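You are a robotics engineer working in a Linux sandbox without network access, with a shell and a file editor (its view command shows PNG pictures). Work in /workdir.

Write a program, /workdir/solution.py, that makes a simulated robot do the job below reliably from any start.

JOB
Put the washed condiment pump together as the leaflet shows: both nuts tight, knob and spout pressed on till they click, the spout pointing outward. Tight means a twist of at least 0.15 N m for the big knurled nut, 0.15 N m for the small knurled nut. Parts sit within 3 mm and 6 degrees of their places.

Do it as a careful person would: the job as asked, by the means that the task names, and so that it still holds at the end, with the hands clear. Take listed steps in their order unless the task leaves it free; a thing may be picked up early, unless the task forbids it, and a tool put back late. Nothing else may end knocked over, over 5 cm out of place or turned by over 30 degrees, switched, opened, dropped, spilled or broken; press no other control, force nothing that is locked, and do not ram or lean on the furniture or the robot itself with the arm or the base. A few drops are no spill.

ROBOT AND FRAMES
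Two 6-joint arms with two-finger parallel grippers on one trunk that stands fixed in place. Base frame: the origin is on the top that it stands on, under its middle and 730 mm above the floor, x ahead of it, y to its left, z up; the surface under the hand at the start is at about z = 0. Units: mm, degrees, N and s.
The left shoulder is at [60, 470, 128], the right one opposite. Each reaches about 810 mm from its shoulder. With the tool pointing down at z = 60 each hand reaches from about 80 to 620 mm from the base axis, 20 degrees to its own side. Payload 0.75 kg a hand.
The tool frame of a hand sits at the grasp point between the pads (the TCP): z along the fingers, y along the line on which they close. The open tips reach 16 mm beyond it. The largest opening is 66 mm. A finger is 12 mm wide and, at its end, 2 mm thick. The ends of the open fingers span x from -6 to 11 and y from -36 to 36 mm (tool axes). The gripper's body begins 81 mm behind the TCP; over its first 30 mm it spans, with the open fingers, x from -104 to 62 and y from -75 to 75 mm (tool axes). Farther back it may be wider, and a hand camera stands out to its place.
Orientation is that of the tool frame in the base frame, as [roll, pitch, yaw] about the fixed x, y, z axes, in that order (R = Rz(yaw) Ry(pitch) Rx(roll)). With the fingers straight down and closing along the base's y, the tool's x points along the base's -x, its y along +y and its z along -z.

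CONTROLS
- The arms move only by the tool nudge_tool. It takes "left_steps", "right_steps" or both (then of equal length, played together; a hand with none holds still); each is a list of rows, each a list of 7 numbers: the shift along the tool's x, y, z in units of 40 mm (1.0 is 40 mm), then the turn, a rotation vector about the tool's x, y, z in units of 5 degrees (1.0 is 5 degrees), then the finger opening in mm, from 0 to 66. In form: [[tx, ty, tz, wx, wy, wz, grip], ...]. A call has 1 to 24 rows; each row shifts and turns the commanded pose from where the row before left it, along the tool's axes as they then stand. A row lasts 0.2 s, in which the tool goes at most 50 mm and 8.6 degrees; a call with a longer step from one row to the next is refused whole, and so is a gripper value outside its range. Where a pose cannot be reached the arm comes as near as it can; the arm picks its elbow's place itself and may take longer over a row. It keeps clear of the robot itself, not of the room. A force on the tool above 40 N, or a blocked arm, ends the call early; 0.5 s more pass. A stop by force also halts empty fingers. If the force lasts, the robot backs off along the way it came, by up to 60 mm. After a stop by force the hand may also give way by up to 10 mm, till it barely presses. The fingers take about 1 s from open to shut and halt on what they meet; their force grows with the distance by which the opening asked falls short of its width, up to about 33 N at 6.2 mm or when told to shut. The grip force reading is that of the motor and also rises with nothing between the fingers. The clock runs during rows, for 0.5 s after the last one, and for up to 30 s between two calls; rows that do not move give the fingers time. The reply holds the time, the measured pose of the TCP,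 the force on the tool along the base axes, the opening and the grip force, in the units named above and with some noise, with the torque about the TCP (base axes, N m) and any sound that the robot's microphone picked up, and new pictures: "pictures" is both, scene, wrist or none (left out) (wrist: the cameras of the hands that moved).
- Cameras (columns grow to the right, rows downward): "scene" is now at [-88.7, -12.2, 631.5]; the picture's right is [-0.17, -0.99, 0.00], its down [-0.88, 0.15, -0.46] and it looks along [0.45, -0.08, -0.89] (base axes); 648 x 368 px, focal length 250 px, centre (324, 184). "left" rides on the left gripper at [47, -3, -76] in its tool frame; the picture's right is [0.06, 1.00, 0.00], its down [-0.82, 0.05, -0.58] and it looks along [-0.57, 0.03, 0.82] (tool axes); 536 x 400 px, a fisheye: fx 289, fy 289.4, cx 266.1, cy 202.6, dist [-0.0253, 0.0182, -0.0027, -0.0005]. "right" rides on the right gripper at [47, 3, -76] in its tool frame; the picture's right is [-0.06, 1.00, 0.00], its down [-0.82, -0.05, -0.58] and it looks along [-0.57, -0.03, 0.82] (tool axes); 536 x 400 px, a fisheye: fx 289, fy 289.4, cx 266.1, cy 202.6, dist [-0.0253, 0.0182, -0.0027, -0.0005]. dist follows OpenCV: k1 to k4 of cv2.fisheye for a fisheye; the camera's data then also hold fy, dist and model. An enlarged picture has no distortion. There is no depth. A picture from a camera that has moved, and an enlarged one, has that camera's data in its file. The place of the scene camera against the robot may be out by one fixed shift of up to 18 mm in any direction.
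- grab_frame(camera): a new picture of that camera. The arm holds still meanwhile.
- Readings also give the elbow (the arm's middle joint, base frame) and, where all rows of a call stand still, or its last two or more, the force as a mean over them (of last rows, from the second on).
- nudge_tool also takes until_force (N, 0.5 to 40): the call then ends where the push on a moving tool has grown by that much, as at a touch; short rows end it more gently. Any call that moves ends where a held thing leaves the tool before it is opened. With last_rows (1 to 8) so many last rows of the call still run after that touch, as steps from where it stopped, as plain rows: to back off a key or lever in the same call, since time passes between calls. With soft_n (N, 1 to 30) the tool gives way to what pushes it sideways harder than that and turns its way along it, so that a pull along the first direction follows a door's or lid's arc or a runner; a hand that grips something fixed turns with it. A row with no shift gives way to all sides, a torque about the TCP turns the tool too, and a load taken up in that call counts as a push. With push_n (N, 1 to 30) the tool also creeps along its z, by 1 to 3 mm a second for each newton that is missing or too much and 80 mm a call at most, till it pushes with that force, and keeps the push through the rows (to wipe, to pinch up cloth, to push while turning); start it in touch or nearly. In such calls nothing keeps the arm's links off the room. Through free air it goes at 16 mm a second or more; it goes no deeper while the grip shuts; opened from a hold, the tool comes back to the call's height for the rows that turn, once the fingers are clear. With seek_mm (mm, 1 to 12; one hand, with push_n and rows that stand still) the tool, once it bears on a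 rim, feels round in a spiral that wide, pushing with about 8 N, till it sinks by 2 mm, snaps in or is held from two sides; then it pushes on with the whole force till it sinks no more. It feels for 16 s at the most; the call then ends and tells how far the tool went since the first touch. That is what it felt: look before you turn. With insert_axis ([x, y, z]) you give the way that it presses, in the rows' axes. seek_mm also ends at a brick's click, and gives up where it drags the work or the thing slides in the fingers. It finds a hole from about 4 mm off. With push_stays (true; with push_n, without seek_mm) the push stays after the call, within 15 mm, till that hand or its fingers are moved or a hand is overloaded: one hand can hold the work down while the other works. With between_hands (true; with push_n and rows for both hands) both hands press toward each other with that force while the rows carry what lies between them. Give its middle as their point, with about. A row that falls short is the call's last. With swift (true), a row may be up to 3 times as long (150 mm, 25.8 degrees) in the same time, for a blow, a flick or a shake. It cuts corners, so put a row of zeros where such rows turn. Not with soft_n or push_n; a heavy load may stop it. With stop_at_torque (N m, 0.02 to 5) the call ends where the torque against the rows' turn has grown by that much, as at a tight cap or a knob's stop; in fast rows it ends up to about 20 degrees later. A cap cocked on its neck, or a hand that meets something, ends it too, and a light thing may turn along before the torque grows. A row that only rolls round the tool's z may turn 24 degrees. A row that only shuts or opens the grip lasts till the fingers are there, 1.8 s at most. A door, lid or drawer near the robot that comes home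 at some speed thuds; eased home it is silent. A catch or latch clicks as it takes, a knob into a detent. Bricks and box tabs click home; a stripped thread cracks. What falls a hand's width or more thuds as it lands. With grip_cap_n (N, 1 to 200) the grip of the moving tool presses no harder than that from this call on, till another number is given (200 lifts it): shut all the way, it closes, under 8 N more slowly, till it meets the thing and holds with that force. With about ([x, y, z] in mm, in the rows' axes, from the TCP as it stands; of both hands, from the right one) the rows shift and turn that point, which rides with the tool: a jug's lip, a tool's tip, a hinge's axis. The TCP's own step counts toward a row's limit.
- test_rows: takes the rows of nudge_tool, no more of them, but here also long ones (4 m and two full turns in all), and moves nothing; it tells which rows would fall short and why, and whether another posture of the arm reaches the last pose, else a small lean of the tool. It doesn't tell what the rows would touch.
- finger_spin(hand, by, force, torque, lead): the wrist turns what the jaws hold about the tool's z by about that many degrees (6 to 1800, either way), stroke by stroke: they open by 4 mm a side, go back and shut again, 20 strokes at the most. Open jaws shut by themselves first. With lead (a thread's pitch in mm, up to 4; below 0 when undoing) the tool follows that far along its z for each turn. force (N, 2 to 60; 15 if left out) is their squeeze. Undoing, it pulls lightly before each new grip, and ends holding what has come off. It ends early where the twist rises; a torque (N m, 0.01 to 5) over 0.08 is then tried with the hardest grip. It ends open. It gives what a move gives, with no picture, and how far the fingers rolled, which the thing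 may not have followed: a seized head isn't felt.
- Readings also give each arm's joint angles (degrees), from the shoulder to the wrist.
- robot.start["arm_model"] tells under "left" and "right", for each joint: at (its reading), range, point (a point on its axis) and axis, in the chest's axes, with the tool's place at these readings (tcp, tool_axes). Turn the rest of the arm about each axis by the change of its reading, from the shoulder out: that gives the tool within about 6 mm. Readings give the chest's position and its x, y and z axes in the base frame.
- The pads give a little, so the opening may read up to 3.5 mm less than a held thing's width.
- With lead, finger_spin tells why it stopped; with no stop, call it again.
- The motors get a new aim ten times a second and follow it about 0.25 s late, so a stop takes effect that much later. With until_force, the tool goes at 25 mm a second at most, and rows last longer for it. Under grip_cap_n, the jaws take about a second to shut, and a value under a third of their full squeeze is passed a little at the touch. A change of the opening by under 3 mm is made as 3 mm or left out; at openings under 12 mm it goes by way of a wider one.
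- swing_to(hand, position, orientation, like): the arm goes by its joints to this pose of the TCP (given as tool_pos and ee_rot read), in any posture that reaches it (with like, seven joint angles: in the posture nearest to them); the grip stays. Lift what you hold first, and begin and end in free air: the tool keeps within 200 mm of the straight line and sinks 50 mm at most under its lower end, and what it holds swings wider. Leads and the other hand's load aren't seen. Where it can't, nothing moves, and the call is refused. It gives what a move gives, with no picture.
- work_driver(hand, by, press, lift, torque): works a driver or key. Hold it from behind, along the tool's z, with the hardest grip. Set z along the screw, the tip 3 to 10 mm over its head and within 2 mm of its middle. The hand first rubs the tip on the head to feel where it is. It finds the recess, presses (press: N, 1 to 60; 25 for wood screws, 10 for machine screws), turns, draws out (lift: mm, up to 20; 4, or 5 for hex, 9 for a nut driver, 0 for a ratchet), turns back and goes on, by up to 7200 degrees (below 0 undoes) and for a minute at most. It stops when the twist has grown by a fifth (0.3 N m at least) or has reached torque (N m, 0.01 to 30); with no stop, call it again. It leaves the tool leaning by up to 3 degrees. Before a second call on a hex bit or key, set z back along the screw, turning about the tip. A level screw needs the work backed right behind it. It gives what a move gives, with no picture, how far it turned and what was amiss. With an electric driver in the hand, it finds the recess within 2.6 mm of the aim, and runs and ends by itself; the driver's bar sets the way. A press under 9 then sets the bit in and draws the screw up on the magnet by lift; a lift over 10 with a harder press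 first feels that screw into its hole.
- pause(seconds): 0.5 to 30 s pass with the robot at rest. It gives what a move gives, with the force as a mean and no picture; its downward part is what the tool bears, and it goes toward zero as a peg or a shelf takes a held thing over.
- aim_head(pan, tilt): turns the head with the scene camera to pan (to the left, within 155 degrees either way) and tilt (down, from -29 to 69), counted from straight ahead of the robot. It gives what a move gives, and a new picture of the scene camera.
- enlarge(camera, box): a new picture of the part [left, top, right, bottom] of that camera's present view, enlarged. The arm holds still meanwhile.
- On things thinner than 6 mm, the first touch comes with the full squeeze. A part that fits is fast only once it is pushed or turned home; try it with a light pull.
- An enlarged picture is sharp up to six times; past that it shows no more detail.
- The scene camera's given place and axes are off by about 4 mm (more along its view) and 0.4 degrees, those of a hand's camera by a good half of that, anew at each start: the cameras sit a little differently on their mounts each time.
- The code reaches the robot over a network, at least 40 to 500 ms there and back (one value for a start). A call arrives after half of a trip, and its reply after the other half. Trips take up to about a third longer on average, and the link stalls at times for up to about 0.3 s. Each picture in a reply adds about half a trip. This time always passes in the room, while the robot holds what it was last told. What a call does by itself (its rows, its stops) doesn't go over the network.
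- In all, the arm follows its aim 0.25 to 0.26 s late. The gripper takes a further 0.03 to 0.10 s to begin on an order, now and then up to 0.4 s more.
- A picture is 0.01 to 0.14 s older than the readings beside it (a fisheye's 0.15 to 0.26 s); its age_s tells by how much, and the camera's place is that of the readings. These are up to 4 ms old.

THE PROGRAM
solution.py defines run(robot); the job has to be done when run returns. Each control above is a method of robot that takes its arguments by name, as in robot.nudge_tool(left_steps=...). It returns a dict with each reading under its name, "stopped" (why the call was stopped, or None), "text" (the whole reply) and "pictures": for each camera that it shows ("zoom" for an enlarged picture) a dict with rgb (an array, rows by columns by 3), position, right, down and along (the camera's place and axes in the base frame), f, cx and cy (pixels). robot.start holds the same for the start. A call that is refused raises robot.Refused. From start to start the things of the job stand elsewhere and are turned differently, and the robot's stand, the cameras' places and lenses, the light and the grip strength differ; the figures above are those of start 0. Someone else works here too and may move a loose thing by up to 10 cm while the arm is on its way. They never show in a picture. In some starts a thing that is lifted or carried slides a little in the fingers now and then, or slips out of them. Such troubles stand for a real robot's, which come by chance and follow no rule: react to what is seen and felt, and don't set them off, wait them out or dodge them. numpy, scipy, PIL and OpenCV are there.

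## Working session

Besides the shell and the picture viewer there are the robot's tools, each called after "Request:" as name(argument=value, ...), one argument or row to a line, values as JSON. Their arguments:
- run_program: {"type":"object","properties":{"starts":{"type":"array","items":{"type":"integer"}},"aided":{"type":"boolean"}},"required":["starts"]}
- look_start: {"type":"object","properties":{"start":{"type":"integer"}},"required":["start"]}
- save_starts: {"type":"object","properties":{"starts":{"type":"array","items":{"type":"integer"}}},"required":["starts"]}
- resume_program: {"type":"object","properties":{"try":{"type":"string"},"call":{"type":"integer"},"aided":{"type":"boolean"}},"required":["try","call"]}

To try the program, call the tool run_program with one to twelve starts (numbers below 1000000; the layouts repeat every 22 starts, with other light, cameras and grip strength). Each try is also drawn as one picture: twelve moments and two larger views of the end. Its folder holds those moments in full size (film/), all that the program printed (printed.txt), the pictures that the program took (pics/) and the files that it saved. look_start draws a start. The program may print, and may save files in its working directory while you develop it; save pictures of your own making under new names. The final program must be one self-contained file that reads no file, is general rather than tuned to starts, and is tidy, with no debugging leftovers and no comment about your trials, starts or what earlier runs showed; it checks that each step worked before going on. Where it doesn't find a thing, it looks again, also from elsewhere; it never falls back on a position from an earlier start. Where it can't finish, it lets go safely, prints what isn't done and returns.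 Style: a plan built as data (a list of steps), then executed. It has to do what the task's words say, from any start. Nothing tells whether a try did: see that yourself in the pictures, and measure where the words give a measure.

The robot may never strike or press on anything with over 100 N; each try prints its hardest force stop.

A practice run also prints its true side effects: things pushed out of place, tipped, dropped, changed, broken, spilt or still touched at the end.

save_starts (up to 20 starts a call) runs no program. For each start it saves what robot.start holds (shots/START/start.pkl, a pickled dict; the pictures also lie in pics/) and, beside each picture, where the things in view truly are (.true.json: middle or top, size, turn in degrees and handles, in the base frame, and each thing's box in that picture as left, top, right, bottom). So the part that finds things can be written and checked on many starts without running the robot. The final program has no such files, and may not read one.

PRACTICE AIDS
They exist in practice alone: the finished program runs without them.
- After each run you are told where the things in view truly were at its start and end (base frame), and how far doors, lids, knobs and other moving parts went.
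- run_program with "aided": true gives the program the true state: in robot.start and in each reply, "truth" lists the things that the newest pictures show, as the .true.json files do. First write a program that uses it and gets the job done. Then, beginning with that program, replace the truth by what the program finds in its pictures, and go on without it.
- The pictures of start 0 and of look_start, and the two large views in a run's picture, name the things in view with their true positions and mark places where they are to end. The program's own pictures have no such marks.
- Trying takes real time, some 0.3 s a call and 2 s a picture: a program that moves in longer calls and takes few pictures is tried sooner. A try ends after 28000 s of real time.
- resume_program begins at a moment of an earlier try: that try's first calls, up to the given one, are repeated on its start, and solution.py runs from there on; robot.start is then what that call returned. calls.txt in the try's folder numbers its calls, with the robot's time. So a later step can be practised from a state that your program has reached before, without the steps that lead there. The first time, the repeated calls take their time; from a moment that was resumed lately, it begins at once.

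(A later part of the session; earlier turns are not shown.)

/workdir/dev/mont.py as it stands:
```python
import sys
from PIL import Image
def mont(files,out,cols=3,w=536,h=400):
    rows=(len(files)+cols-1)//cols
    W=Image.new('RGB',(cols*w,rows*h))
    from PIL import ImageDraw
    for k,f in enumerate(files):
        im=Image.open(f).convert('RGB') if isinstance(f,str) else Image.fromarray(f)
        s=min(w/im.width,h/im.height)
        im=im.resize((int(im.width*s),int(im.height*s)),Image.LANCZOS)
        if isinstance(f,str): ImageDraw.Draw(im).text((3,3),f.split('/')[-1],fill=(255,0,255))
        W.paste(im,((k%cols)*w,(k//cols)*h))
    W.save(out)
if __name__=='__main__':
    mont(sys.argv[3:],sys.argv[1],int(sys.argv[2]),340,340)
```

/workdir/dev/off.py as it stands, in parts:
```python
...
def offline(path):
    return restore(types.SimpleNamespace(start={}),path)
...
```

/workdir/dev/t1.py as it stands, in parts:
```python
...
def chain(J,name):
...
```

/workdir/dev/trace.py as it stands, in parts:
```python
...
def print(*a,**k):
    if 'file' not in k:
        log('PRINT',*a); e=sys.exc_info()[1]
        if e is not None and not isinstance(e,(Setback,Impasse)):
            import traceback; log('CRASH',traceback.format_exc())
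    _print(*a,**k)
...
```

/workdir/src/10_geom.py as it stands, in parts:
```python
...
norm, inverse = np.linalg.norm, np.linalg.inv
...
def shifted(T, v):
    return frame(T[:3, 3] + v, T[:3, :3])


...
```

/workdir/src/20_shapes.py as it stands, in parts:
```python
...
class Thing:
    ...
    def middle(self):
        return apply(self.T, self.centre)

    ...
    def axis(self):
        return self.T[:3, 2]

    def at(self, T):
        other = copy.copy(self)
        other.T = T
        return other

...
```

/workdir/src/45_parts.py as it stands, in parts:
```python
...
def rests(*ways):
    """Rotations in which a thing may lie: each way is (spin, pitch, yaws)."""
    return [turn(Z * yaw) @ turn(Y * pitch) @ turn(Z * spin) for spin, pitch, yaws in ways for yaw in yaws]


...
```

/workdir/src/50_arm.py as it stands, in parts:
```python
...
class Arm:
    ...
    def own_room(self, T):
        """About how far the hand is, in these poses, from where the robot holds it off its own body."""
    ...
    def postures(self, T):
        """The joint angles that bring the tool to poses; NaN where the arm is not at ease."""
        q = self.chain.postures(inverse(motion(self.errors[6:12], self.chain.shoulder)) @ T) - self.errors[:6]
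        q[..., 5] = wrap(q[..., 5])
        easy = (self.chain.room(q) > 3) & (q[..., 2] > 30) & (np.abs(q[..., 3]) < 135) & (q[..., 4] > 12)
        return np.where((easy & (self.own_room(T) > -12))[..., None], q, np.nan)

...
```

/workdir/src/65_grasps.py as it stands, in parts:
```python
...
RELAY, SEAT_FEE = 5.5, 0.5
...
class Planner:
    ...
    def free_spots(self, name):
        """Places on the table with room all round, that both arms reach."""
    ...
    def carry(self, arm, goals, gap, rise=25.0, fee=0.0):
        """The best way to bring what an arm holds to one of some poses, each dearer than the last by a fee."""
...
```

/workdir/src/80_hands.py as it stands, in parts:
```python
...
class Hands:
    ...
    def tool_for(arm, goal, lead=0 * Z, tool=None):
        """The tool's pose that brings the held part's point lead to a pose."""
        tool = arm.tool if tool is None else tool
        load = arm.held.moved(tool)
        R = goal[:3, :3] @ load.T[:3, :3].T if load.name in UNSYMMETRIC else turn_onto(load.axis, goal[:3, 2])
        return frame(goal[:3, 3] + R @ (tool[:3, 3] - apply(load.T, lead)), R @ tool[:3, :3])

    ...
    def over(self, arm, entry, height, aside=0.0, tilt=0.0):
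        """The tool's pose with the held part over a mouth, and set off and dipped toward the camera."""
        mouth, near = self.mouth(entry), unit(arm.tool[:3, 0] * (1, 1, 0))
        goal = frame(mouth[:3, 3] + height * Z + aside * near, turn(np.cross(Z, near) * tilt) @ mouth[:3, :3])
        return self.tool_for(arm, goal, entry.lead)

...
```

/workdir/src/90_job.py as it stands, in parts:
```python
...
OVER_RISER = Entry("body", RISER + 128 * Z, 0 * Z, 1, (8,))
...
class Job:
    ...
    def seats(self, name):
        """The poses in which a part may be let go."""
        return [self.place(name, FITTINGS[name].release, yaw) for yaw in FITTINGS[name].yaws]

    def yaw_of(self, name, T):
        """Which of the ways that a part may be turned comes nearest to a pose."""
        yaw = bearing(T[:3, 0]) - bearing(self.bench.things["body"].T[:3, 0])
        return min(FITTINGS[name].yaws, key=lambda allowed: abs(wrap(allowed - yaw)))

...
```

```bash
cd /workdir; cat src/40_chain.py; cat dev/off.py dev/trace.py; ls runs/072_start2201/*.pkl
```

```text
# ---------------------------------------------------------------------------
# Kinematics of an arm: waist, shoulder, elbow, forearm roll, wrist, wrist roll.
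# ---------------------------------------------------------------------------

JOINTS = [0, 1, 3, 4, 5, 6]
JOINT_AXES = np.array([Z, Y, Y, Z, Y, Z])
DOWN = np.diag([-1.0, 1.0, -1.0])


def pointing(yaw, tilt=0.0):
    """The rotation of a tool that points down, tilted by so much toward the heading yaw."""
    return turn(Z * yaw) @ turn(Y * -tilt) @ DOWN


def hinge(axis, degrees):
    c, s = np.cos(np.radians(degrees)), np.sin(np.radians(degrees))
    return np.array([[c, -s, 0], [s, c, 0], [0, 0, 1]] if axis[2] else [[c, 0, s], [0, 1, 0], [-s, 0, c]])


class Chain:
    def __init__(self, model, chest):
        at, axes, points = (np.array(model[key], float)[JOINTS] for key in ("at", "axis", "point"))
        shoulder, elbow, wrist = points[[1, 2, 4]]
        self.signs = np.ones(6)
        R = np.eye(3)
        for j, axis in enumerate(JOINT_AXES):
            self.signs[j] = np.sign(axes[j] @ R @ axis)
            R = R @ hinge(axis, self.signs[j] * at[j])
            if j == 1:
                upper = R.T @ (elbow - shoulder) * (1, 0, 1)
        self.shoulder = shoulder + chest[2] * Z
        self.links = np.array([0 * Z, upper, 0 * Z, norm(wrist - elbow) * Z, 0 * Z, norm(model["tcp"] - wrist) * Z])
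        self.low, self.high = np.sort(np.array(model["range"])[JOINTS] * self.signs[:, None]).T

    def skeleton(self, q):
        """The joints' places and axes, and the tool's pose."""
        p, R, places, axes = self.shoulder, np.eye(3), [], []
        for axis, angle, link in zip(JOINT_AXES, q, self.links):
            R = R @ hinge(axis, angle)
            places.append(p)
            axes.append(R @ axis)
            p = p + R @ link
        return np.array(places), np.array(axes), frame(p, R)

    def pose(self, q):
        return self.skeleton(q)[2]

    def jacobian(self, q):
        places, axes, T = self.skeleton(q)
        return np.vstack([np.radians(np.cross(axes, T[:3, 3] - places)).T, axes.T])

    def postures(self, T):
        """The joint angles that reach poses with the elbow up and the wrist bent down; NaN where none do."""
        R = T[..., :3, :3]
        w = T[..., :3, 3] - R @ self.links[5] - self.shoulder
        a, b, c = norm(self.links[1]), self.links[3, 2], norm(w, axis=-1)
        c = np.where((c > abs(a - b) + 20) & (c < a + b - 2), c, np.nan)
        waist = np.arctan2(w[..., 1], w[..., 0])
        lean = np.arccos(w[..., 2] / c)
        shoulder = lean - np.arccos((a * a + c * c - b * b) / (2 * a * c)) - np.radians(angle_between(self.links[1], Z))
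        fore = lean + np.arccos((b * b + c * c - a * a) / (2 * b * c))
        along = np.stack([np.sin(fore) * np.cos(waist), np.sin(fore) * np.sin(waist), np.cos(fore)], axis=-1)
        side = np.stack([-np.sin(waist), np.cos(waist), 0 * waist], axis=-1)
        R = np.stack([np.cross(side, along), side, along], axis=-2) @ R
        roll, spin = np.arctan2(R[..., 1, 2], R[..., 0, 2]), np.arctan2(R[..., 2, 1], -R[..., 2, 0])
        bend = np.arccos(np.clip(R[..., 2, 2], -1, 1))
        return np.degrees(np.stack([waist, shoulder, fore - shoulder, roll, bend, spin], axis=-1))

    def room(self, q):
        """Degrees left to the nearest joint limit."""
        return np.minimum(q - self.low, self.high - q).min(-1)
from lib import *
import types
NCALL=[0]
_t=open('/workdir/dev/trace.py').read()
exec(_t[_t.index('def restore'):_t.index('def resume')],globals())
def offline(path):
    return restore(types.SimpleNamespace(start={}),path)
def lv(folder,k):
    d,groups,hid=pickle.load(open(f'/workdir/runs/{folder}/d{k:03d}.pkl','rb'))
    V=View.__new__(View); V.__dict__=d; V.image=d['image'].astype(np.float32)/256; V.emphasis=np.ones(V.image.shape[:2],np.float32)
    mk=lambda n,T,o=None: (jaws(o) if n=='fingers' else KINDS[n].thing).at(T)
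    return V,[[mk(*t) for t in g if t[0] in KINDS] for g in groups],[mk(*t) for t in hid if t[0] in KINDS or t[0]=='fingers']
def out(*ims): Image.fromarray(np.hstack(ims)).save('/workdir/pics/a.png')
import inspect
def trace(cls,name,after):
    f=getattr(cls,name)
    def g(self,*a,**k):
        try: r=f(self,*a,**k)
        except Setback as e:
            if not hasattr(e,'logged'): e.logged=1; log('SETBACK in',name,e)
            raise
        after(self,r,*a,**k); return r
    setattr(cls,name,g)
def caller(n=2): return sys._getframe(n).f_code.co_name
_refit=refit
def refit(thing,view,pivot,doubt,hiders,anew=False):
    r=_refit(thing,view,pivot,doubt,hiders,anew); who=caller()
    if who=='moved':
        if sys._getframe(1).f_locals['slide'] or sys._getframe(1).f_locals['swing']: return r
        who='see_load'
    if who=='<genexpr>': return r
    log(' ',who,thing.name,'%.2f'%r[1],difference(r[0].T,thing.T),snap(view,[[r[0]],[h for h in hiders if h.name=='fingers']],who+'_'+thing.name,hiders,r[1]<.6))
    return r
_sight=sight
def sight(things,view,pivot,doubt,hiders=(),rolls=(0,)):
    F=_sight(things,view,pivot,doubt,hiders,rolls); who=caller()
    if who=='within': PUMPS.append(F)
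    if who=='calibrate':
        log('  cal %.2f'%F.share,F.count,difference(inverse(F.move)@view.T,view.T),snap(view,[[t.moved(F.move) for t in things],hiders],'cal',hiders) if F.share<.55 else '')
    return F
PUMPS=[]
_see_pump=Eyes.see_pump
def see_pump(self,arm,mm=1.0):
    PUMPS.clear(); T=self.bench.things['body'].T@frame(100*Z)
    try: view=_see_pump(self,arm,mm)
    except Setback: log('  pump LOST',['%.2f'%F.share for F in PUMPS]); raise
    best=max(F.share for F in PUMPS); hid=self.hiders(arm)
    log('  pump %.2f'%PUMPS[0].share,'(%.2f)'%best if len(PUMPS)>1 else '',PUMPS[0].count,difference(self.bench.things['body'].T@frame(100*Z),T),snap(view,[self.bench.pump,hid],'pump',hid,best<.55 or caller()=='is_down_the_bore'))
    return view
Eyes.see_pump=see_pump
_see_fitted=Eyes.see_fitted
def see_fitted(self,arm,view,name,doubt):
    old=self.bench.things[name]; r=_see_fitted(self,arm,view,name,doubt); new=self.bench.things[name]
    if caller()!='see_plate':
        hid=self.hiders(arm)+self.bench.others(name); a=view.agreement([new],hid)
        log('  see_fitted',name,'%.2f'%a,r,difference(new.T,old.T),snap(view,[[new],[arm.fingers]],'fitted_'+name,hid,a<.6))
    return r
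Eyes.see_fitted=see_fitted
_see_load=Eyes.see_load
def see_load(self,arm,*a,**k):
    old=arm.load; _see_load(self,arm,*a,**k); d=difference(arm.load.T,old.T)
    if norm(d[:3])>2 or norm(d[3:])>4: log('  LOAD MOVED',old.name,d)
Eyes.see_load=see_load
_find=Search.find
def find(self,kinds,sure):
    t=time.process_time(); r=_find(self,kinds,sure); self.explain; out=[]
    for x in r: out.append('%s%s %s tilt %.0f a%.2f'%(x.name,'',x.middle.round(0),angle_between(x.axis,Z),self.view.agreement([x],self.hiders+self.bench.others(x.name,*BOARDS))))
    log('FIND',[k.thing.name for k in kinds] if len(kinds)<4 else len(kinds),sure,'%.0fs'%(time.process_time()-t),'->','; '.join(out),snap(self.view,[r,self.bench.others(*[x.name for x in r])],'find',self.hiders,len(r)<len(kinds)<4) if len(kinds)!=8 else ''); return r
Search.find=find
trace(Arm,'inch',lambda self,r,T,point=PAD,*a,**k: log('    inch miss',apply(self.tool,point)-apply(T,point),difference(self.tool,T)[3:],'F',self.reading('ft_force')))
trace(Arm,'glide',lambda self,r,T,*a,**k: log('    glide miss',difference(self.tool,T),'F',self.reading('ft_force')))
trace(Arm,'set_grip',lambda self,r,o,**k: log('    grip',o,self.width,self.reading('gripper_force')))
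trace(Arm,'roll',lambda self,r,d,*a,**k: log('    roll %.0f'%d,r,'j6 %.1f'%self.q[5],self.reading('moment'),self.reading('ft_force')))
trace(Arm,'bear_down',lambda self,r,q,n: log('    bear',n,difference(self.tool,self.pose_at(q)),self.reading('ft_force')))
trace(Hands,'move',lambda self,r,arm,T,*a: log('go',arm.side,arm.q.round(0),'miss',difference(arm.tool,T),'lag',arm.lag))
trace(Hands,'look_in',lambda self,r,arm,entry,*k: log('OFFSET',self.offset(arm,entry),'lean %.1f'%angle_between(arm.load.axis,Z)))
trace(Hands,'withdraw',lambda self,r,arm: log('WITHDRAWN',arm.side,arm.held and arm.held.name))
trace(Hands,'set_aside',lambda self,r,arm: log('SET ASIDE'))
trace(Job,'misfit',lambda self,r,name,h: log('MISFIT',name,r,'body',self.bench.things['body'].T[:2,3],'%.1f'%bearing(self.bench.things['body'].T[:3,0])))
def _plan(self,r,name,*a): c,d=r; log('NO PLAN',name,self.lenience) if c is NO_CHOICE else log('PLAN',name,'direct' if d else 'relay',c.arm.side,'cost %.1f'%c.cost,'open',c.opening,'tilt',-np.degrees(np.arctan2(c.grasp[2,0],-c.grasp[2,2])).round(),c.arm.postures(c.thing.T@c.grasp).round(0),c.arm.postures(c.goal@c.grasp).round(0),c.thing.middle.round(0),c.goal[:3,3].round(0))
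trace(Planner,'plan',_plan)
trace(Arm,'swing',lambda self,r,T,**k: log('SWING',self.side,difference(self.read_pose,T),self.chain.pose(self.q+self.lag)[:3,3]-T[:3,3]))
trace(Arm,'may_follow',lambda self,r,p: r or log('FALLS SHORT',p[-1].round(0),'%.0f'%self.own_room(self.chain.pose(p[-1]))))
_print=print
def print(*a,**k):
    if 'file' not in k:
        log('PRINT',*a); e=sys.exc_info()[1]
        if e is not None and not isinstance(e,(Setback,Impasse)):
            import traceback; log('CRASH',traceback.format_exc())
    _print(*a,**k)
_carry=Job.carry_out
def carry_out(self,step):
    k=PLAN.index(step); save(k,self); import resource; log('STEP',k,step.words,'robot %.0f s'%self.link.now['time_s'],'cpu %.0f'%time.process_time(),'MB',resource.getrusage(0).ru_maxrss//1024)
    try: _carry(self,step)
    except (Setback,Impasse): raise
    except Exception:
        import traceback; log('CRASH',traceback.format_exc()); raise
Job.carry_out=carry_out
trace(Job,'recover',lambda self,r,keep: save('r%d'%NCALL[0],self))

def save(tag,J):
    pk=lambda t: None if t is None else (t.name,t.T,t.doubt); H=J.hands; B=J.bench
    d=dict(arms=[{k:(pk(v) if k=='held' else v) for k,v in a.__dict__.items() if k!='link'} for a in H.arms],things=[pk(t) for t in B.others()],doubted=B.doubted,head=H.eyes.head,
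           fitted=B.fitted,clutter=B.clutter,cal=[H.arms.index(a) for a in H.calibrated],n=NCALL[0],now={k:v for k,v in H.link.now.items() if k not in('pictures','truth')},snaps=(J.link.snaps,J.snaps_before))
    for a in d['arms']:
        a['chain']=a['chain'].__dict__; a['lens']=dict(a['lens'].__dict__,image=None,emphasis=None)
    pickle.dump(d,open('state_%s.pkl'%tag,'wb'))
def restore(robot,path):
    d=pickle.load(open('/workdir/runs/'+path,'rb')); NCALL[0]=d['n']
    def mk(t):
        if t is None: return None
        x=KINDS[t[0]].thing.at(frame(t[1][:3,3],Rotation.from_matrix(t[1][:3,:3]).as_matrix())); x.doubt=t[2]; return x
    link=Link(robot); link.now={**d['now'],**robot.start}; B=Bench(); B.things={t[0]:mk(t) for t in d['things']}; B.fitted=d['fitted']; B.clutter=d['clutter']; B.doubted=d['doubted']
    H=Hands.__new__(Hands); H.link=link; H.bench=B; H.arms=[]
    for a in d['arms']:
        A=Arm.__new__(Arm); A.__dict__=dict(a,link=link); A.chain=Chain.__new__(Chain); A.chain.__dict__=a['chain']; A.lens=View.__new__(View); A.lens.__dict__=a['lens']
        A.held=mk(a['held']); H.arms.append(A)
    H.main=H.arms[0]; H.eyes=Eyes(link,B); H.eyes.head=d['head']; H.planner=Planner(H.arms,B); H.calibrated=[H.arms[i] for i in d['cal']]
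    J=Job.__new__(Job); J.link=link; J.bench=B; J.hands=H; J.arm=H.main; J.eyes=H.eyes; J.planner=H.planner; link.snaps,J.snaps_before=d['snaps']
    return J
def resume(robot,folder,tag,first,last=99):
    J=restore(robot,'%s/state_%s.pkl'%(folder,tag))
    for step in PLAN[first:last+1]:
        try: J.carry_out(step)
        except Impasse as e: log('IMPASSE',e); J.give_up(); return
runs/072_start2201/d005.pkl
runs/072_start2201/d006.pkl
runs/072_start2201/d007.pkl
runs/072_start2201/d008.pkl
runs/072_start2201/d009.pkl
runs/072_start2201/d018.pkl
runs/072_start2201/d023.pkl
runs/072_start2201/d024.pkl
runs/072_start2201/d031.pkl
runs/072_start2201/d032.pkl
runs/072_start2201/d048.pkl
runs/072_start2201/d066.pkl
runs/072_start2201/d075.pkl
runs/072_start2201/d089.pkl
runs/072_start2201/d092.pkl
runs/072_start2201/d095.pkl
runs/072_start2201/d117.pkl
runs/072_start2201/state_0.pkl
runs/072_start2201/state_1.pkl
runs/072_start2201/state_10.pkl
runs/072_start2201/state_2.pkl
runs/072_start2201/state_3.pkl
runs/072_start2201/state_4.pkl
runs/072_start2201/state_5.pkl
runs/072_start2201/state_6.pkl
runs/072_start2201/state_7.pkl
runs/072_start2201/state_8.pkl
runs/072_start2201/state_9.pkl
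runs/072_start2201/state_r363.pkl
runs/072_start2201/state_r420.pkl
runs/072_start2201/state_r426.pkl
runs/072_start2201/state_r432.pkl
runs/072_start2201/state_r438.pkl
```

View /workdir/runs/072_start2201/film.png

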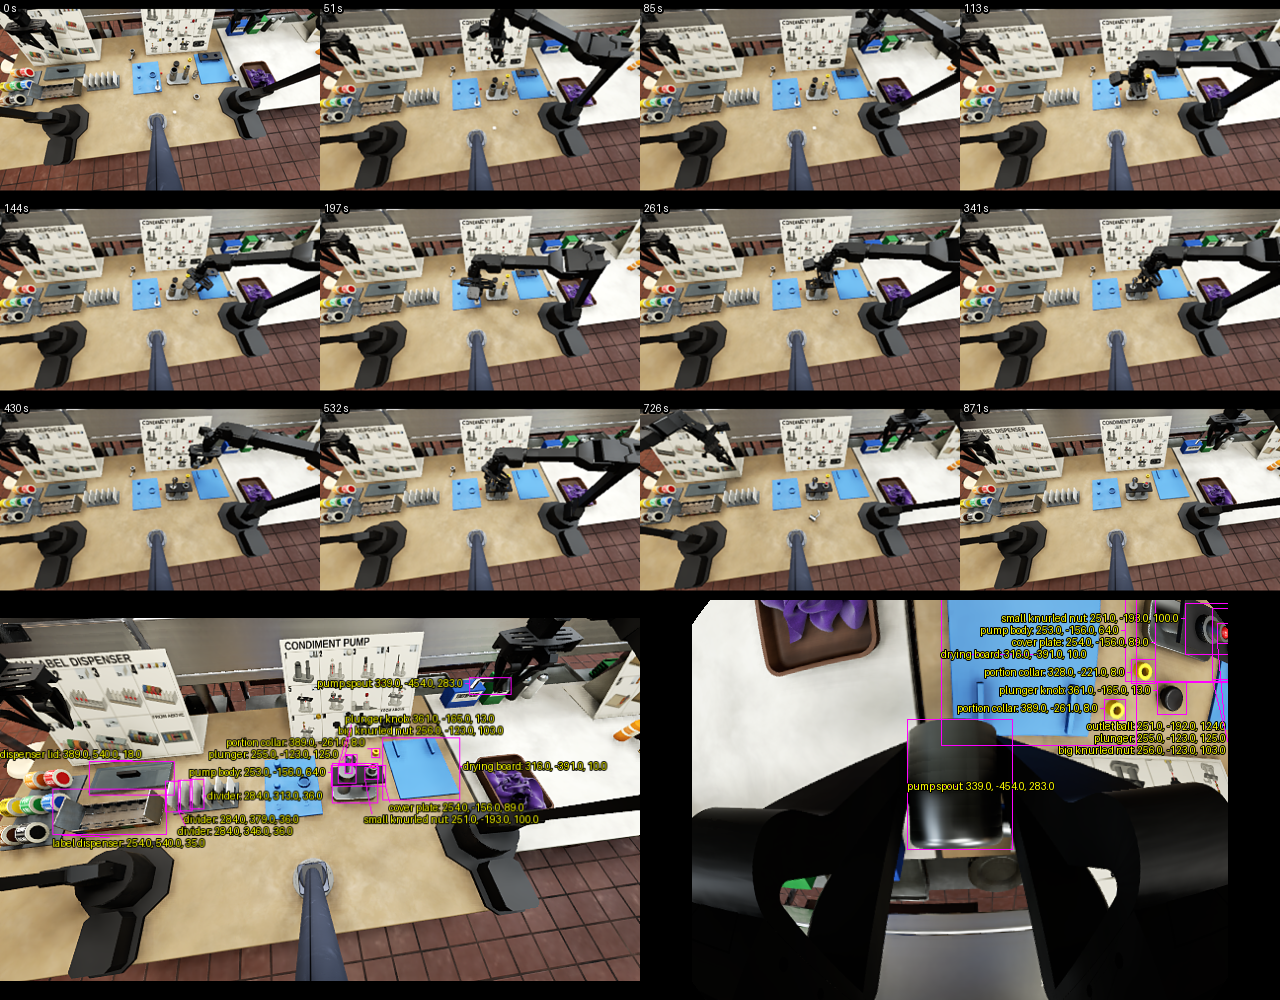

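```bash
cd /workdir; export OMP_NUM_THREADS=1 OPENBLAS_NUM_THREADS=1; cat dev/lib.py | head -20; cat > dev/t70.py <<'E'
from off import *
J=offline('072_start2201/state_r420.pkl'); A=J.arm; H=J.hands
print(A.chain.low,A.chain.high,A.q)
c=J.planner.carry(A,J.seats('spout'),4,30,SEAT_FEE); print(c.cost)
yaw=J.yaw_of('spout',c.goal); print(yaw)
T=H.tool_for(A,c.goal,tool=c.goal@c.grasp); print(A.postures(T))
e=OVER_RISER._replace(yaw=yaw)
for tilt in (0,2,4,6,8):
    P=H.over(A,e,9,1.3,tilt); print(tilt,A.chain.postures(P).round(1),A.postures(P).round(1),A.own_room(P))
print(J.planner.free_spots('spout'))
for r in J.planner.rests(A.held):
    g=A.held.at(shifted(r.T,3*Z)); 
    print(r.middle.round(0),r.axis.round(2),J.planner.carry(A,[g.T],6).cost, A.chain.postures(g.T@inverse(A.held.T)).round(0))
E
cd dev; python t70.py; grep -n "steady" ../src/*.py; sed -n '/^def kind/,/^KINDS/p' ../src/45_parts.py | head -80
```

```text
import glob, pickle, json, sys, os, time
for _f in sorted(glob.glob('/workdir/src/[0-9]*.py')):
    exec(compile(open(_f).read(), _f, 'exec'), globals())
from PIL import Image
sys.path.insert(0,'/workdir/dev')
from mont import mont
np.set_printoptions(precision=2,suppress=True,linewidth=170)
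def draw(view, things, hiders=(), up=1, crop=None, color=(255,0,255), spacing=4.0, base=None):
    im=np.clip(view.image,0,255).astype(np.uint8) if base is None else base
    _,px,_=view.outline(things,hiders,spacing)
    o=np.zeros(2)
    if crop is not None and len(px):
        lo=np.maximum(px.min(0)-crop,0).astype(int); hi=(px.max(0)+crop).astype(int)
        im=im[lo[1]:hi[1],lo[0]:hi[0]]; o=lo
    im=cv2.resize(im,None,fx=up,fy=up,interpolation=cv2.INTER_CUBIC)
    for p in px:
        q=((p-o+0.5)*up-0.5)*16
        cv2.circle(im,(int(q[0]),int(q[1])),14,color,-1,cv2.LINE_AA,4)
    return im
def survey_rec(s):
[-175. -104.    2. -175. -105. -175.] [175.  70. 178. 175. 126. 175.] [  42.93   20.92   86.53   25.23  116.39 -145.68]
6.06345193713099
0
[  41.02   26.65   84.28   25.33  114.97 -148.9 ]
0 [  41.5   24.9   83.2   25.8  116.  -148.2] [  40.9   25.6   82.2   25.9  117.9 -147.5] 212.27823182318656
2 [  41.2   26.1   82.4   26.7  117.4 -148.1] [  40.6   26.8   81.4   26.8  119.3 -147.4] 212.6449420084607
4 [  40.9   27.2   81.7   27.6  118.8 -148.1] [  40.4   27.9   80.7   27.7  120.8 -147.3] 213.0010508101331
6 [  40.6   28.3   81.    28.5  120.3 -148. ] [  40.1   29.    80.    28.6  122.2 -147.2] 213.346156693917
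8 [  40.3   29.5   80.4   29.4  121.6 -147.8] [nan nan nan nan nan nan] 213.67987164514267
[array([ 120., -120.,    0.]), array([120., -30.,   0.]), array([ 120., -210.,    0.]), array([120.,  60.,   0.])]
[ 120. -120.   11.] [1. 0. 0.] inf [ 59.  18. 119.  40.  67.  32.]
[ 120. -120.   11.] [0.71 0.71 0.  ] inf [66. 30. 96. 18. 89. 12.]
[ 120. -120.   11.] [0. 1. 0.] inf [ 77.  37.  84.  -3.  99. -15.]
[ 120. -120.   11.] [-0.71  0.71  0.  ] inf [ 89.  35.  88. -22.  90. -42.]
[ 120. -120.   11.] [-1.  0.  0.] 9.246772669854657 [ 99.  24. 107. -41.  68. -61.]
[ 120. -120.   11.] [-0.71 -0.71  0.  ] 6.461933715516594 [102.  11. 131. -65.  40. -74.]
[ 120. -120.   11.] [-0. -1.  0.] inf [  87.    0.  146. -150.    7.  -37.]
[ 120. -120.   11.] [ 0.71 -0.71  0.  ] inf [ 63.   5. 140.  70.  37.  47.]
[ 120. -120.   11.] [1. 0. 0.] inf [  67.   81.   64.   87.  152. -160.]
[ 120. -120.   11.] [0.71 0.71 0.  ] inf [  80.   86.   51.   84.  173. -137.]
[ 120. -120.   11.] [0. 1. 0.] inf [ 94.  81.  65. -64. 163.  99.]
[ 120. -120.   11.] [-0.71  0.71  0.  ] inf [104.  73.  91. -74. 142. 124.]
[ 120. -120.   11.] [-1.  0.  0.] inf [104.  71. 115. -95. 137. 155.]
[ 120. -120.   11.] [-0.71 -0.71  0.  ] inf [  80.   74.  126. -165.  155.  153.]
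[ 120. -120.   11.] [-0. -1.  0.] inf [ 56.  71. 115. 115. 139. 138.]
[ 120. -120.   11.] [ 0.71 -0.71  0.  ] inf [ 57.  73.  90.  93. 137. 169.]
[ 120. -120.   20.] [ 0.03  0.   -1.  ] inf [ 75.  83.  51.  15. 175.  16.]
[ 120. -120.   20.] [ 0.02  0.02 -1.  ] inf [ 90.  80.  56. -79. 157. -57.]
[ 120. -120.   20.] [ 0.    0.03 -1.  ] inf [103.  71.  83. -84. 137. -32.]
[ 120. -120.   20.] [-0.02  0.02 -1.  ] inf [ 109.   65.  113. -101.  128.   -1.]
[ 120. -120.   20.] [-0.03  0.   -1.  ] inf [  94.   69.  132. -150.  147.   15.]
[ 120. -120.   20.] [-0.02 -0.02 -1.  ] inf [ 58.  67. 128. 107. 134. -16.]
[ 120. -120.   20.] [-0.   -0.03 -1.  ] inf [ 52.  66. 104.  77. 131.  15.]
[ 120. -120.   20.] [ 0.02 -0.02 -1.  ] inf [ 61.  74.  74.  62. 151.  39.]
[120. -30.  11.] [1. 0. 0.] inf [65. 29. 99. 40. 71. 42.]
[120. -30.  11.] [0.71 0.71 0.  ] inf [ 70.  45.  70.  21. 100.  19.]
[120. -30.  11.] [0. 1. 0.] inf [ 79.  56.  47.  -1. 116. -14.]
[120. -30.  11.] [-0.71  0.71  0.  ] 8.005618694764735 [ 89.  52.  55. -23. 105. -48.]
[120. -30.  11.] [-1.  0.  0.] inf [ 98.  38.  82. -39.  76. -70.]
[120. -30.  11.] [-0.71 -0.71  0.  ] inf [ 99.  23. 110. -57.  42. -87.]
[120. -30.  11.] [-0. -1.  0.] inf [  88.   13.  128.  -81.    4. -105.]
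[120. -30.  11.] [ 0.71 -0.71  0.  ] inf [ 70.  16. 122.  64.  36.  60.]
[120. -30.  11.] [1. 0. 0.] inf [71. nan nan nan nan nan]
[120. -30.  11.] [0.71 0.71 0.  ] inf [82. nan nan nan nan nan]
[120. -30.  11.] [0. 1. 0.] inf [93. nan nan nan nan nan]
[120. -30.  11.] [-0.71  0.71  0.  ] inf [ 101.   81.   65. -100.  142.   94.]
[120. -30.  11.] [-1.  0.  0.] inf [ 100.   72.   98. -115.  132.  132.]
[120. -30.  11.] [-0.71 -0.71  0.  ] inf [  83.   71.  111. -167.  138.  146.]
[120. -30.  11.] [-0. -1.  0.] inf [ 65.  72.  99. 135. 130. 155.]
[120. -30.  11.] [ 0.71 -0.71  0.  ] inf [  63.   80.   68.  114.  131. -170.]
[120. -30.  20.] [ 0.03  0.   -1.  ] inf [77. nan nan nan nan nan]
[120. -30.  20.] [ 0.02  0.02 -1.  ] inf [90. nan nan nan nan nan]
[120. -30.  20.] [ 0.    0.03 -1.  ] inf [ 101.   82.   51. -106.  133.  -60.]
[120. -30.  20.] [-0.02  0.02 -1.  ] inf [ 105.   68.   94. -116.  122.  -19.]
[120. -30.  20.] [-0.03  0.   -1.  ] inf [  93.   65.  117. -160.  131.    3.]
[120. -30.  20.] [-0.02 -0.02 -1.  ] inf [ 67.  65. 114. 129. 128.   3.]
[120. -30.  20.] [-0.   -0.03 -1.  ] inf [ 60.  70.  86.  96. 130.  33.]
[120. -30.  20.] [ 0.02 -0.02 -1.  ] inf [ 66.  89.  37. 107. 150.  86.]
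[ 120. -210.   11.] [1. 0. 0.] inf [ 49.   8. 135.  36.  66.  23.]
[ 120. -210.   11.] [0.71 0.71 0.  ] inf [ 60.  19. 117.  15.  82.   5.]
[ 120. -210.   11.] [0. 1. 0.] inf [ 74.  24. 108.  -4.  87. -17.]
[ 120. -210.   11.] [-0.71  0.71  0.  ] 5.867256622540445 [ 89.  21. 113. -23.  80. -38.]
[ 120. -210.   11.] [-1.  0.  0.] 5.9259705782457885 [102.  12. 128. -42.  63. -54.]
[ 120. -210.   11.] [-0.71 -0.71  0.  ] 6.570820954023766 [107.  -2. 149. -68.  40. -64.]
[ 120. -210.   11.] [-0. -1.  0.] inf [  84.  -15.  164. -166.    8.  -23.]
[ 120. -210.   11.] [ 0.71 -0.71  0.  ] 6.4598623963790125 [ 50.  -7. 155.  66.  42.  38.]
[ 120. -210.   11.] [1. 0. 0.] inf [ 62.  74.  89.  52. 149. 166.]
[ 120. -210.   11.] [0.71 0.71 0.  ] inf [ 78.  75.  82.  14. 158. 153.]
[ 120. -210.   11.] [0. 1. 0.] inf [ 94.  73.  91. -30. 150. 134.]
[ 120. -210.   11.] [-0.71  0.71  0.  ] inf [108.  71. 110. -52. 135. 147.]
[ 120. -210.   11.] [-1.  0.  0.] inf [111.  76. 128. -71. 133. 180.]
[ 120. -210.   11.] [-0.71 -0.71  0.  ] inf [  72.   84.  136. -172.  175.  152.]
[ 120. -210.   11.] [-0. -1.  0.] inf [ 42.  74. 126.  85. 138. 116.]
[ 120. -210.   11.] [ 0.71 -0.71  0.  ] inf [ 48.  71. 106.  70. 137. 149.]
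[ 120. -210.   20.] [ 0.03  0.   -1.  ] inf [ 72.  71.  83.  -2. 155.   1.]
[ 120. -210.   20.] [ 0.02  0.02 -1.  ] inf [ 90.  70.  87. -45. 148. -19.]
[ 120. -210.   20.] [ 0.    0.03 -1.  ] inf [106.  66. 105. -64. 133.  -9.]
[ 120. -210.   20.] [-0.02  0.02 -1.  ] inf [117.  67. 127. -81. 127.  20.]
[ 120. -210.   20.] [-0.03  0.   -1.  ] inf [  97.   80.  142. -110.  160.   55.]
[ 120. -210.   20.] [-0.02 -0.02 -1.  ] inf [ 40.  73. 137.  77. 128. -36.]
[ 120. -210.   20.] [-0.   -0.03 -1.  ] inf [ 41.  65. 117.  56. 127.  -0.]
[ 120. -210.   20.] [ 0.02 -0.02 -1.  ] inf [ 55.  68.  95.  36. 143.  15.]
[120.  60.  11.] [1. 0. 0.] 5.923130777427275 [69. 43. 73. 39. 78. 53.]
[120.  60.  11.] [0.71 0.71 0.  ] inf [73. nan nan nan nan nan]
[120.  60.  11.] [0. 1. 0.] inf [81. nan nan nan nan nan]
[120.  60.  11.] [-0.71  0.71  0.  ] inf [90. nan nan nan nan nan]
[120.  60.  11.] [-1.  0.  0.] inf [ 96.  58.  43. -38.  91. -83.]
[120.  60.  11.] [-0.71 -0.71  0.  ] inf [  97.   36.   86.  -48.   48. -100.]
[120.  60.  11.] [-0. -1.  0.] inf [  88.   25.  106.  -24.   10. -162.]
[120.  60.  11.] [ 0.71 -0.71  0.  ] inf [ 74.  28. 101.  55.  38.  76.]
[120.  60.  11.] [1. 0. 0.] inf [73. nan nan nan nan nan]
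[120.  60.  11.] [0.71 0.71 0.  ] inf [83. nan nan nan nan nan]
[120.  60.  11.] [0. 1. 0.] inf [93. nan nan nan nan nan]
[120.  60.  11.] [-0.71  0.71  0.  ] inf [99. nan nan nan nan nan]
[120.  60.  11.] [-1.  0.  0.] inf [  98.   77.   75. -128.  123.  114.]
[120.  60.  11.] [-0.71 -0.71  0.  ] inf [  85.   73.   92. -169.  121.  142.]
[120.  60.  11.] [-0. -1.  0.] inf [ 70.  76.  79. 146. 116. 166.]
[120.  60.  11.] [ 0.71 -0.71  0.  ] inf [67. nan nan nan nan nan]
[120.  60.  20.] [ 0.03  0.   -1.  ] inf [79. nan nan nan nan nan]
[120.  60.  20.] [ 0.02  0.02 -1.  ] inf [90. nan nan nan nan nan]
[120.  60.  20.] [ 0.    0.03 -1.  ] inf [99. nan nan nan nan nan]
[120.  60.  20.] [-0.02  0.02 -1.  ] inf [ 102.   76.   68. -126.  112.  -35.]
[120.  60.  20.] [-0.03  0.   -1.  ] inf [  92.   67.   99. -164.  114.   -3.]
[120.  60.  20.] [-0.02 -0.02 -1.  ] inf [ 72.  67.  96. 141. 116.  16.]
[120.  60.  20.] [-0.   -0.03 -1.  ] inf [ 65.  79.  59. 113. 123.  54.]
[120.  60.  20.] [ 0.02 -0.02 -1.  ] inf [69. nan nan nan nan nan]
../src/45_parts.py:31:Kind = namedtuple("Kind", "thing tone rests leaning steady")
../src/45_parts.py:34:def kind(name, shapes, tone, ways, leaning=(), steady=(STANDING,)):
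../src/45_parts.py:35:    """ways: how the thing may lie on the flat; leaning: how on a board's edge; steady: how it may be set down."""
../src/45_parts.py:36:    return name, Kind(Thing(name, shapes), tone, rests(*ways), rests(*leaning), rests(*steady))
../src/45_parts.py:49:         "black", [(0, 0, every(6))], steady=[(0, 0, every(45))]),
../src/45_parts.py:64:         [STANDING, (0, 96.3, every(10))], steady=[STANDING, (0, 96.3, every(45))]),
../src/45_parts.py:70:         [(0, 0, every(45)), (0, 90, every(12)), (180, 90, every(12, 180))], steady=[STANDING, (0, 90, every(45))]),
../src/65_grasps.py:164:        return [resting(thing, R, spot) for spot in self.free_spots(thing.name) for R in KINDS[thing.name].steady]
../src/80_hands.py:183:            self.bench.put(resting(load, KINDS[load.name].steady[0], load.middle * (1, 1, 0)))
def kind(name, shapes, tone, ways, leaning=(), steady=(STANDING,)):
    """ways: how the thing may lie on the flat; leaning: how on a board's edge; steady: how it may be set down."""
    return name, Kind(Thing(name, shapes), tone, rests(*ways), rests(*leaning), rests(*steady))


COLLAR = [drum(12, 0, 15, rings=[(6.3, 15, 1), (6.3, 0, -1)])], "yellow", [STANDING, (0, 90, every(30, 180))], \
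    [(0, 26, every(45))], [STANDING, (0, 90, every(45, 180))]
LEAFLET = [Slab(np.array(oblong(300, 420)) - (150, 0), -3, 0)], "white", [(0, 119.5, range(-42, 43, 3))]
KINDS = dict([
```

```bash
cd /workdir; cat src/45_parts.py src/60_bench.py
```

```text
# ---------------------------------------------------------------------------
# The pump's parts and what stands round them. A part's origin is the middle of
# its foot as it sits in the pump; the spout and the riser point along x.
# ---------------------------------------------------------------------------

BARREL, RISER = vec(-33, 0, 0), vec(37, 0, 0)


def fillet(radius, height, size, top):
    """The profile of a rounded rim."""
    angles = np.radians((90, 60, 30, 0) if top else (0, 30, 60, 90))
    return [(radius - size + size * np.sin(a), height + (-size if top else size) * (1 - np.cos(a))) for a in angles]


def spout_shapes():
    path = [(13.5, 0, 28.3), (47, 0, 32.6), (52, 0, 30), (63.6, 0, 15.2)]
    cap = Lathe([(14.5, 0), *fillet(14.5, 36, 2.5, True)], rings=[(11.3, 0, -1)])
    return [cap] + [pipe(a, b, 5.4, rims=(False, b is path[-1])) for a, b in zip(path, path[1:])]


def rests(*ways):
    """Rotations in which a thing may lie: each way is (spin, pitch, yaws)."""
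    return [turn(Z * yaw) @ turn(Y * pitch) @ turn(Z * spin) for spin, pitch, yaws in ways for yaw in yaws]


def every(degrees, span=360):
    return range(0, span, degrees)


STANDING, INVERTED = (0, 0, [0]), (0, 180, [0])
Kind = namedtuple("Kind", "thing tone rests leaning steady")


def kind(name, shapes, tone, ways, leaning=(), steady=(STANDING,)):
    """ways: how the thing may lie on the flat; leaning: how on a board's edge; steady: how it may be set down."""
    return name, Kind(Thing(name, shapes), tone, rests(*ways), rests(*leaning), rests(*steady))


COLLAR = [drum(12, 0, 15, rings=[(6.3, 15, 1), (6.3, 0, -1)])], "yellow", [STANDING, (0, 90, every(30, 180))], \
    [(0, 26, every(45))], [STANDING, (0, 90, every(45, 180))]
LEAFLET = [Slab(np.array(oblong(300, 420)) - (150, 0), -3, 0)], "white", [(0, 119.5, range(-42, 43, 3))]
KINDS = dict([
    kind("body", [Slab(oblong(134.4, 74.5, 18), 0, 17.8),
                  drum(20.9, 17.8, 85, place=frame(BARREL)),
                  drum(18, 85, 107, rings=[(15.3, 107, 1)], place=frame(BARREL)),
                  drum(13.9, 17.8, 85, place=frame(RISER)),
                  drum(11, 85, 128, rings=[(7.6, 128, 1)], place=frame(RISER))], None, [(0, 0, every(10))]),
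    kind("cover plate", [Slab(oblong(148, 58), 0, 8, holes=[(BARREL[0], 0, 18.9), (RISER[0], 0, 11.8)])],
         "black", [(0, 0, every(6))], steady=[(0, 0, every(45))]),
    kind("inlet ball", [Ball(9.5)], "white", [STANDING]),
    kind("outlet ball", [Ball(7)], "red", [STANDING]),
    kind("first collar", *COLLAR),
    kind("second collar", *COLLAR),
    kind("knob", [Lathe(fillet(18.8, 12.2, 2.7, False) + fillet(18.8, 26, 2.7, True)),
                  drum(10.8, 0, 12.2, rings=[(6.1, 0, -1)], rims=(True, False))], "black",
         [STANDING, INVERTED, (0, 90, every(20)), (0, 58, every(30))], [(0, 22, every(60))],
         [STANDING, INVERTED, (0, 90, every(45))]),
    kind("big nut", [drum(23.5, 0, 21, rings=[(6.3, 21, 1), (18.4, 0, -1)])], None,
         [STANDING, INVERTED, (0, 90, every(30))], [(0, 13, every(60))], [STANDING, INVERTED, (0, 90, every(45))]),
    kind("small nut", [drum(16.5, 0, 14, rings=[(11.4, 14, 1), (11.4, 0, -1)])], None,
         [STANDING, (0, 90, every(30, 180))], [(0, 18, every(60))], [STANDING, INVERTED, (0, 90, every(45))]),
    kind("plunger", [Lathe([(14, 0), (14.9, 1), (14.9, 16.3)], rings=[(14.9, 6, 0), (14.9, 9.6, 0)]),
                     Lathe([(5.9, 16.3), (5.9, 96.5), (4.9, 97.5)])], "white",
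         [STANDING, (0, 96.3, every(10))], steady=[STANDING, (0, 96.3, every(45))]),
    kind("spout", spout_shapes(), None,
         [(0, 0, every(20)), (0, 178, every(12)), (82, 90, every(12)), (-82, 90, every(12))],
         [(side * spin, pitch, every(12)) for side in (1, -1) for spin, pitch in ((86, 76), (86, 108), (97, 90))],
         [(82, 90, every(45)), (-82, 90, every(45)), (0, 178, every(45))]),
    kind("spring", [Coil(12.85, 1.1, np.interp(np.arange(199) / 22, (0.75, 8.25), (1.15, 56.85)), 22)], None,
         [(0, 0, every(45)), (0, 90, every(12)), (180, 90, every(12, 180))], steady=[STANDING, (0, 90, every(45))]),
    kind("peg board", [Slab(oblong(169, 219), 0, 8),
                       drum(10.3, 8, 32.5, place=frame((-40, 75.3, 0))),
                       drum(9.3, 8, 25, place=frame((-45, 0.3, 0))),
                       drum(20.1, 8, 19.7, rings=[(15.9, 19.7, 1)], place=frame((40, 5.4, 0))),
                       drum(11, 8, 10.5, rings=[(7, 10.5, 1)], place=frame((-45, -70, 0))),
                       drum(8.8, 8, 10, rings=[(5, 10, 1)], place=frame((40, -70, 0)))], "blue", [(0, 0, every(3))]),
    kind("drying board", [Slab(oblong(189, 229), 0, 8)]
         + [Slab(np.array(oblong(8, 68)) + (x, 74), 8, 20) for x in (-60, 60)], "blue", [(0, 0, every(3))]),
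    kind("first leaflet", *LEAFLET),
    kind("second leaflet", *LEAFLET),
])
BOARDS, LEAFLETS = ("peg board", "drying board"), ("first leaflet", "second leaflet")
PARTS = [name for name in KINDS if name not in BOARDS + LEAFLETS]

POLE = Thing("trunk", [pipe((0, 0, 30), (-150, 0, 560), 30)])
FOOT = Thing("trunk foot", [drum(50.3, 0, 32.6, rims=(False, True))], frame((1.8, 0.3, 0)))
ARM_PLATE = Thing("arm plate", [Slab([111.3 * heading(22.5 + 45 * k)[:2] for k in range(8)], 0, 6)])
ARM_TURRET = Thing("arm turret", [drum(72, 6, 80), block((-300, -85), (-70, 70), (0, 60))])
STAND = [FOOT] + [ARM_PLATE.at(frame((60, y, 0))) for y in (470, -470)]
ARM_BASE = Thing("arm base", [drum(105, 0, 6), drum(72, 6, 80)], STAND[2].T)
UPRIGHTS = [POLE] + [ARM_TURRET.at(plate.T) for plate in STAND[1:]]


# ---------------------------------------------------------------------------
# What is on the bench, and how much room it leaves to a hand.
# ---------------------------------------------------------------------------

BOARD_TOP, RAIL_TOP = 8.0, 20.0


class Bench:
    """things: all that has been found, by name. fitted: the parts that are in the pump.
    doubted: things that are no longer where they were last seen. clutter: points that stand for
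    whatever else is on the table."""

    def __init__(self):
        self.things = {}
        self.fitted = ["body"]
        self.doubted = set()
        self.clutter = np.zeros((0, 3))

    @property
    def pump(self):
        return [self.things[name] for name in self.fitted if name in self.things]

    def others(self, *names):
        return [thing for name, thing in self.things.items() if name not in names]

    def lost(self, names):
        return [name for name in names if name in self.doubted or name not in self.things]

    def in_pump(self, place):
        """The pose of a part that sits at this place in the body's frame."""
        return self.things["body"].T @ frame(place)

    def kind(self, name):
        """What to look for under a name: the body comes with all that is in it."""
        if name != "body" or len(self.pump) < 2:
            return KINDS[name]
        back = inverse(self.things[name].T)
        return KINDS[name]._replace(thing=Thing(name, [thing.moved(back) for thing in self.pump]))

    def without(self, names):
        other = copy.copy(self)
        other.things = {thing.name: thing for thing in self.others(*names, *self.fitted * ("body" in names))}
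        return other

    def put(self, thing):
        """Notes where a thing has been found."""
        if thing.name == "body" and self.pump:
            self.move_pump(thing.T @ inverse(self.things["body"].T))
        else:
            self.things[thing.name] = thing
        self.doubted.discard(thing.name)

    def move_pump(self, move):
        for thing in self.pump:
            self.things[thing.name] = thing.moved(move)

    def floor(self, points, margin=0.0, rails=False):
        """The height of the table or of a board under points."""
        height = np.zeros(points.shape[:-1])
        for board in (self.things[name] for name in BOARDS if name in self.things):
            for slab in board.shapes if rails else board.shapes[:1]:
                if isinstance(slab, Slab):
                    height[slab.covers(apply(inverse(board.T), points), margin)] = slab.high
        return height

    def uneven(self, point, radius):
        """Whether a board's edge runs near a point."""
        return bool(np.ptp(self.floor(point + circle(radius, 10)[0] * radius)))

    def collides(self, thing):
        """Whether a thing would reach well into another."""
        rivals = self.others(*BOARDS) if thing.name in PARTS else self.others()
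        pairs = [pair for other in rivals for pair in itertools.permutations((thing, other))]
        return any(a.contains(b.beads()).mean() > 0.08 for a, b in pairs)

    def beads(self, *but):
        """Points on all that rises above the floor."""
        clouds = [self.clutter] + [thing.beads() for thing in (POLE, FOOT, ARM_BASE)]
        for thing in self.others(*but):
            cloud = thing.beads()
            clouds.append(cloud[cloud[:, 2] > BOARD_TOP + 1] if thing.name in BOARDS else cloud)
        return np.concatenate(clouds)


def distance_to(hull, points):
    return (points @ hull.normals.T - hull.offsets).max(1).min(initial=100.0)


def hand_room(T, opening, beads):
    """How far the points lie from the fingers and from the rest of the hand, beyond what each needs."""
    points = apply(inverse(T), beads)
    points = points[(np.abs(points - (-20, 0, -95)) < (130, 115, 150)).all(1)]
    points[:, 1] = np.abs(points[:, 1])
    behind = points[points[:, 2] < -40]
    return min(distance_to(jaws(opening).shapes[0], points) - 2, *(distance_to(part, behind) - 7 for part in HAND))


def floor_room(T, opening, bench):
    """The same for the floor, and for many poses at once."""
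    rooms = []
    for shapes, need in ((jaws(opening).shapes, 1.5), (HAND, 7)):
        corners = np.concatenate([shape.corners for shape in shapes])
        points = corners @ np.swapaxes(T[..., :3, :3], -1, -2) + T[..., None, :3, 3]
        rooms.append((points[..., 2] - bench.floor(points, 1.5)).min(-1) - need)
    return np.minimum(*rooms)


def forearm_room(arm, q, tree):
    elbow, wrist = arm.chain.skeleton(q + arm.errors[:6])[0][[2, 4]]
    return tree.query(np.linspace(elbow, wrist, 10))[0].min() - 45
```

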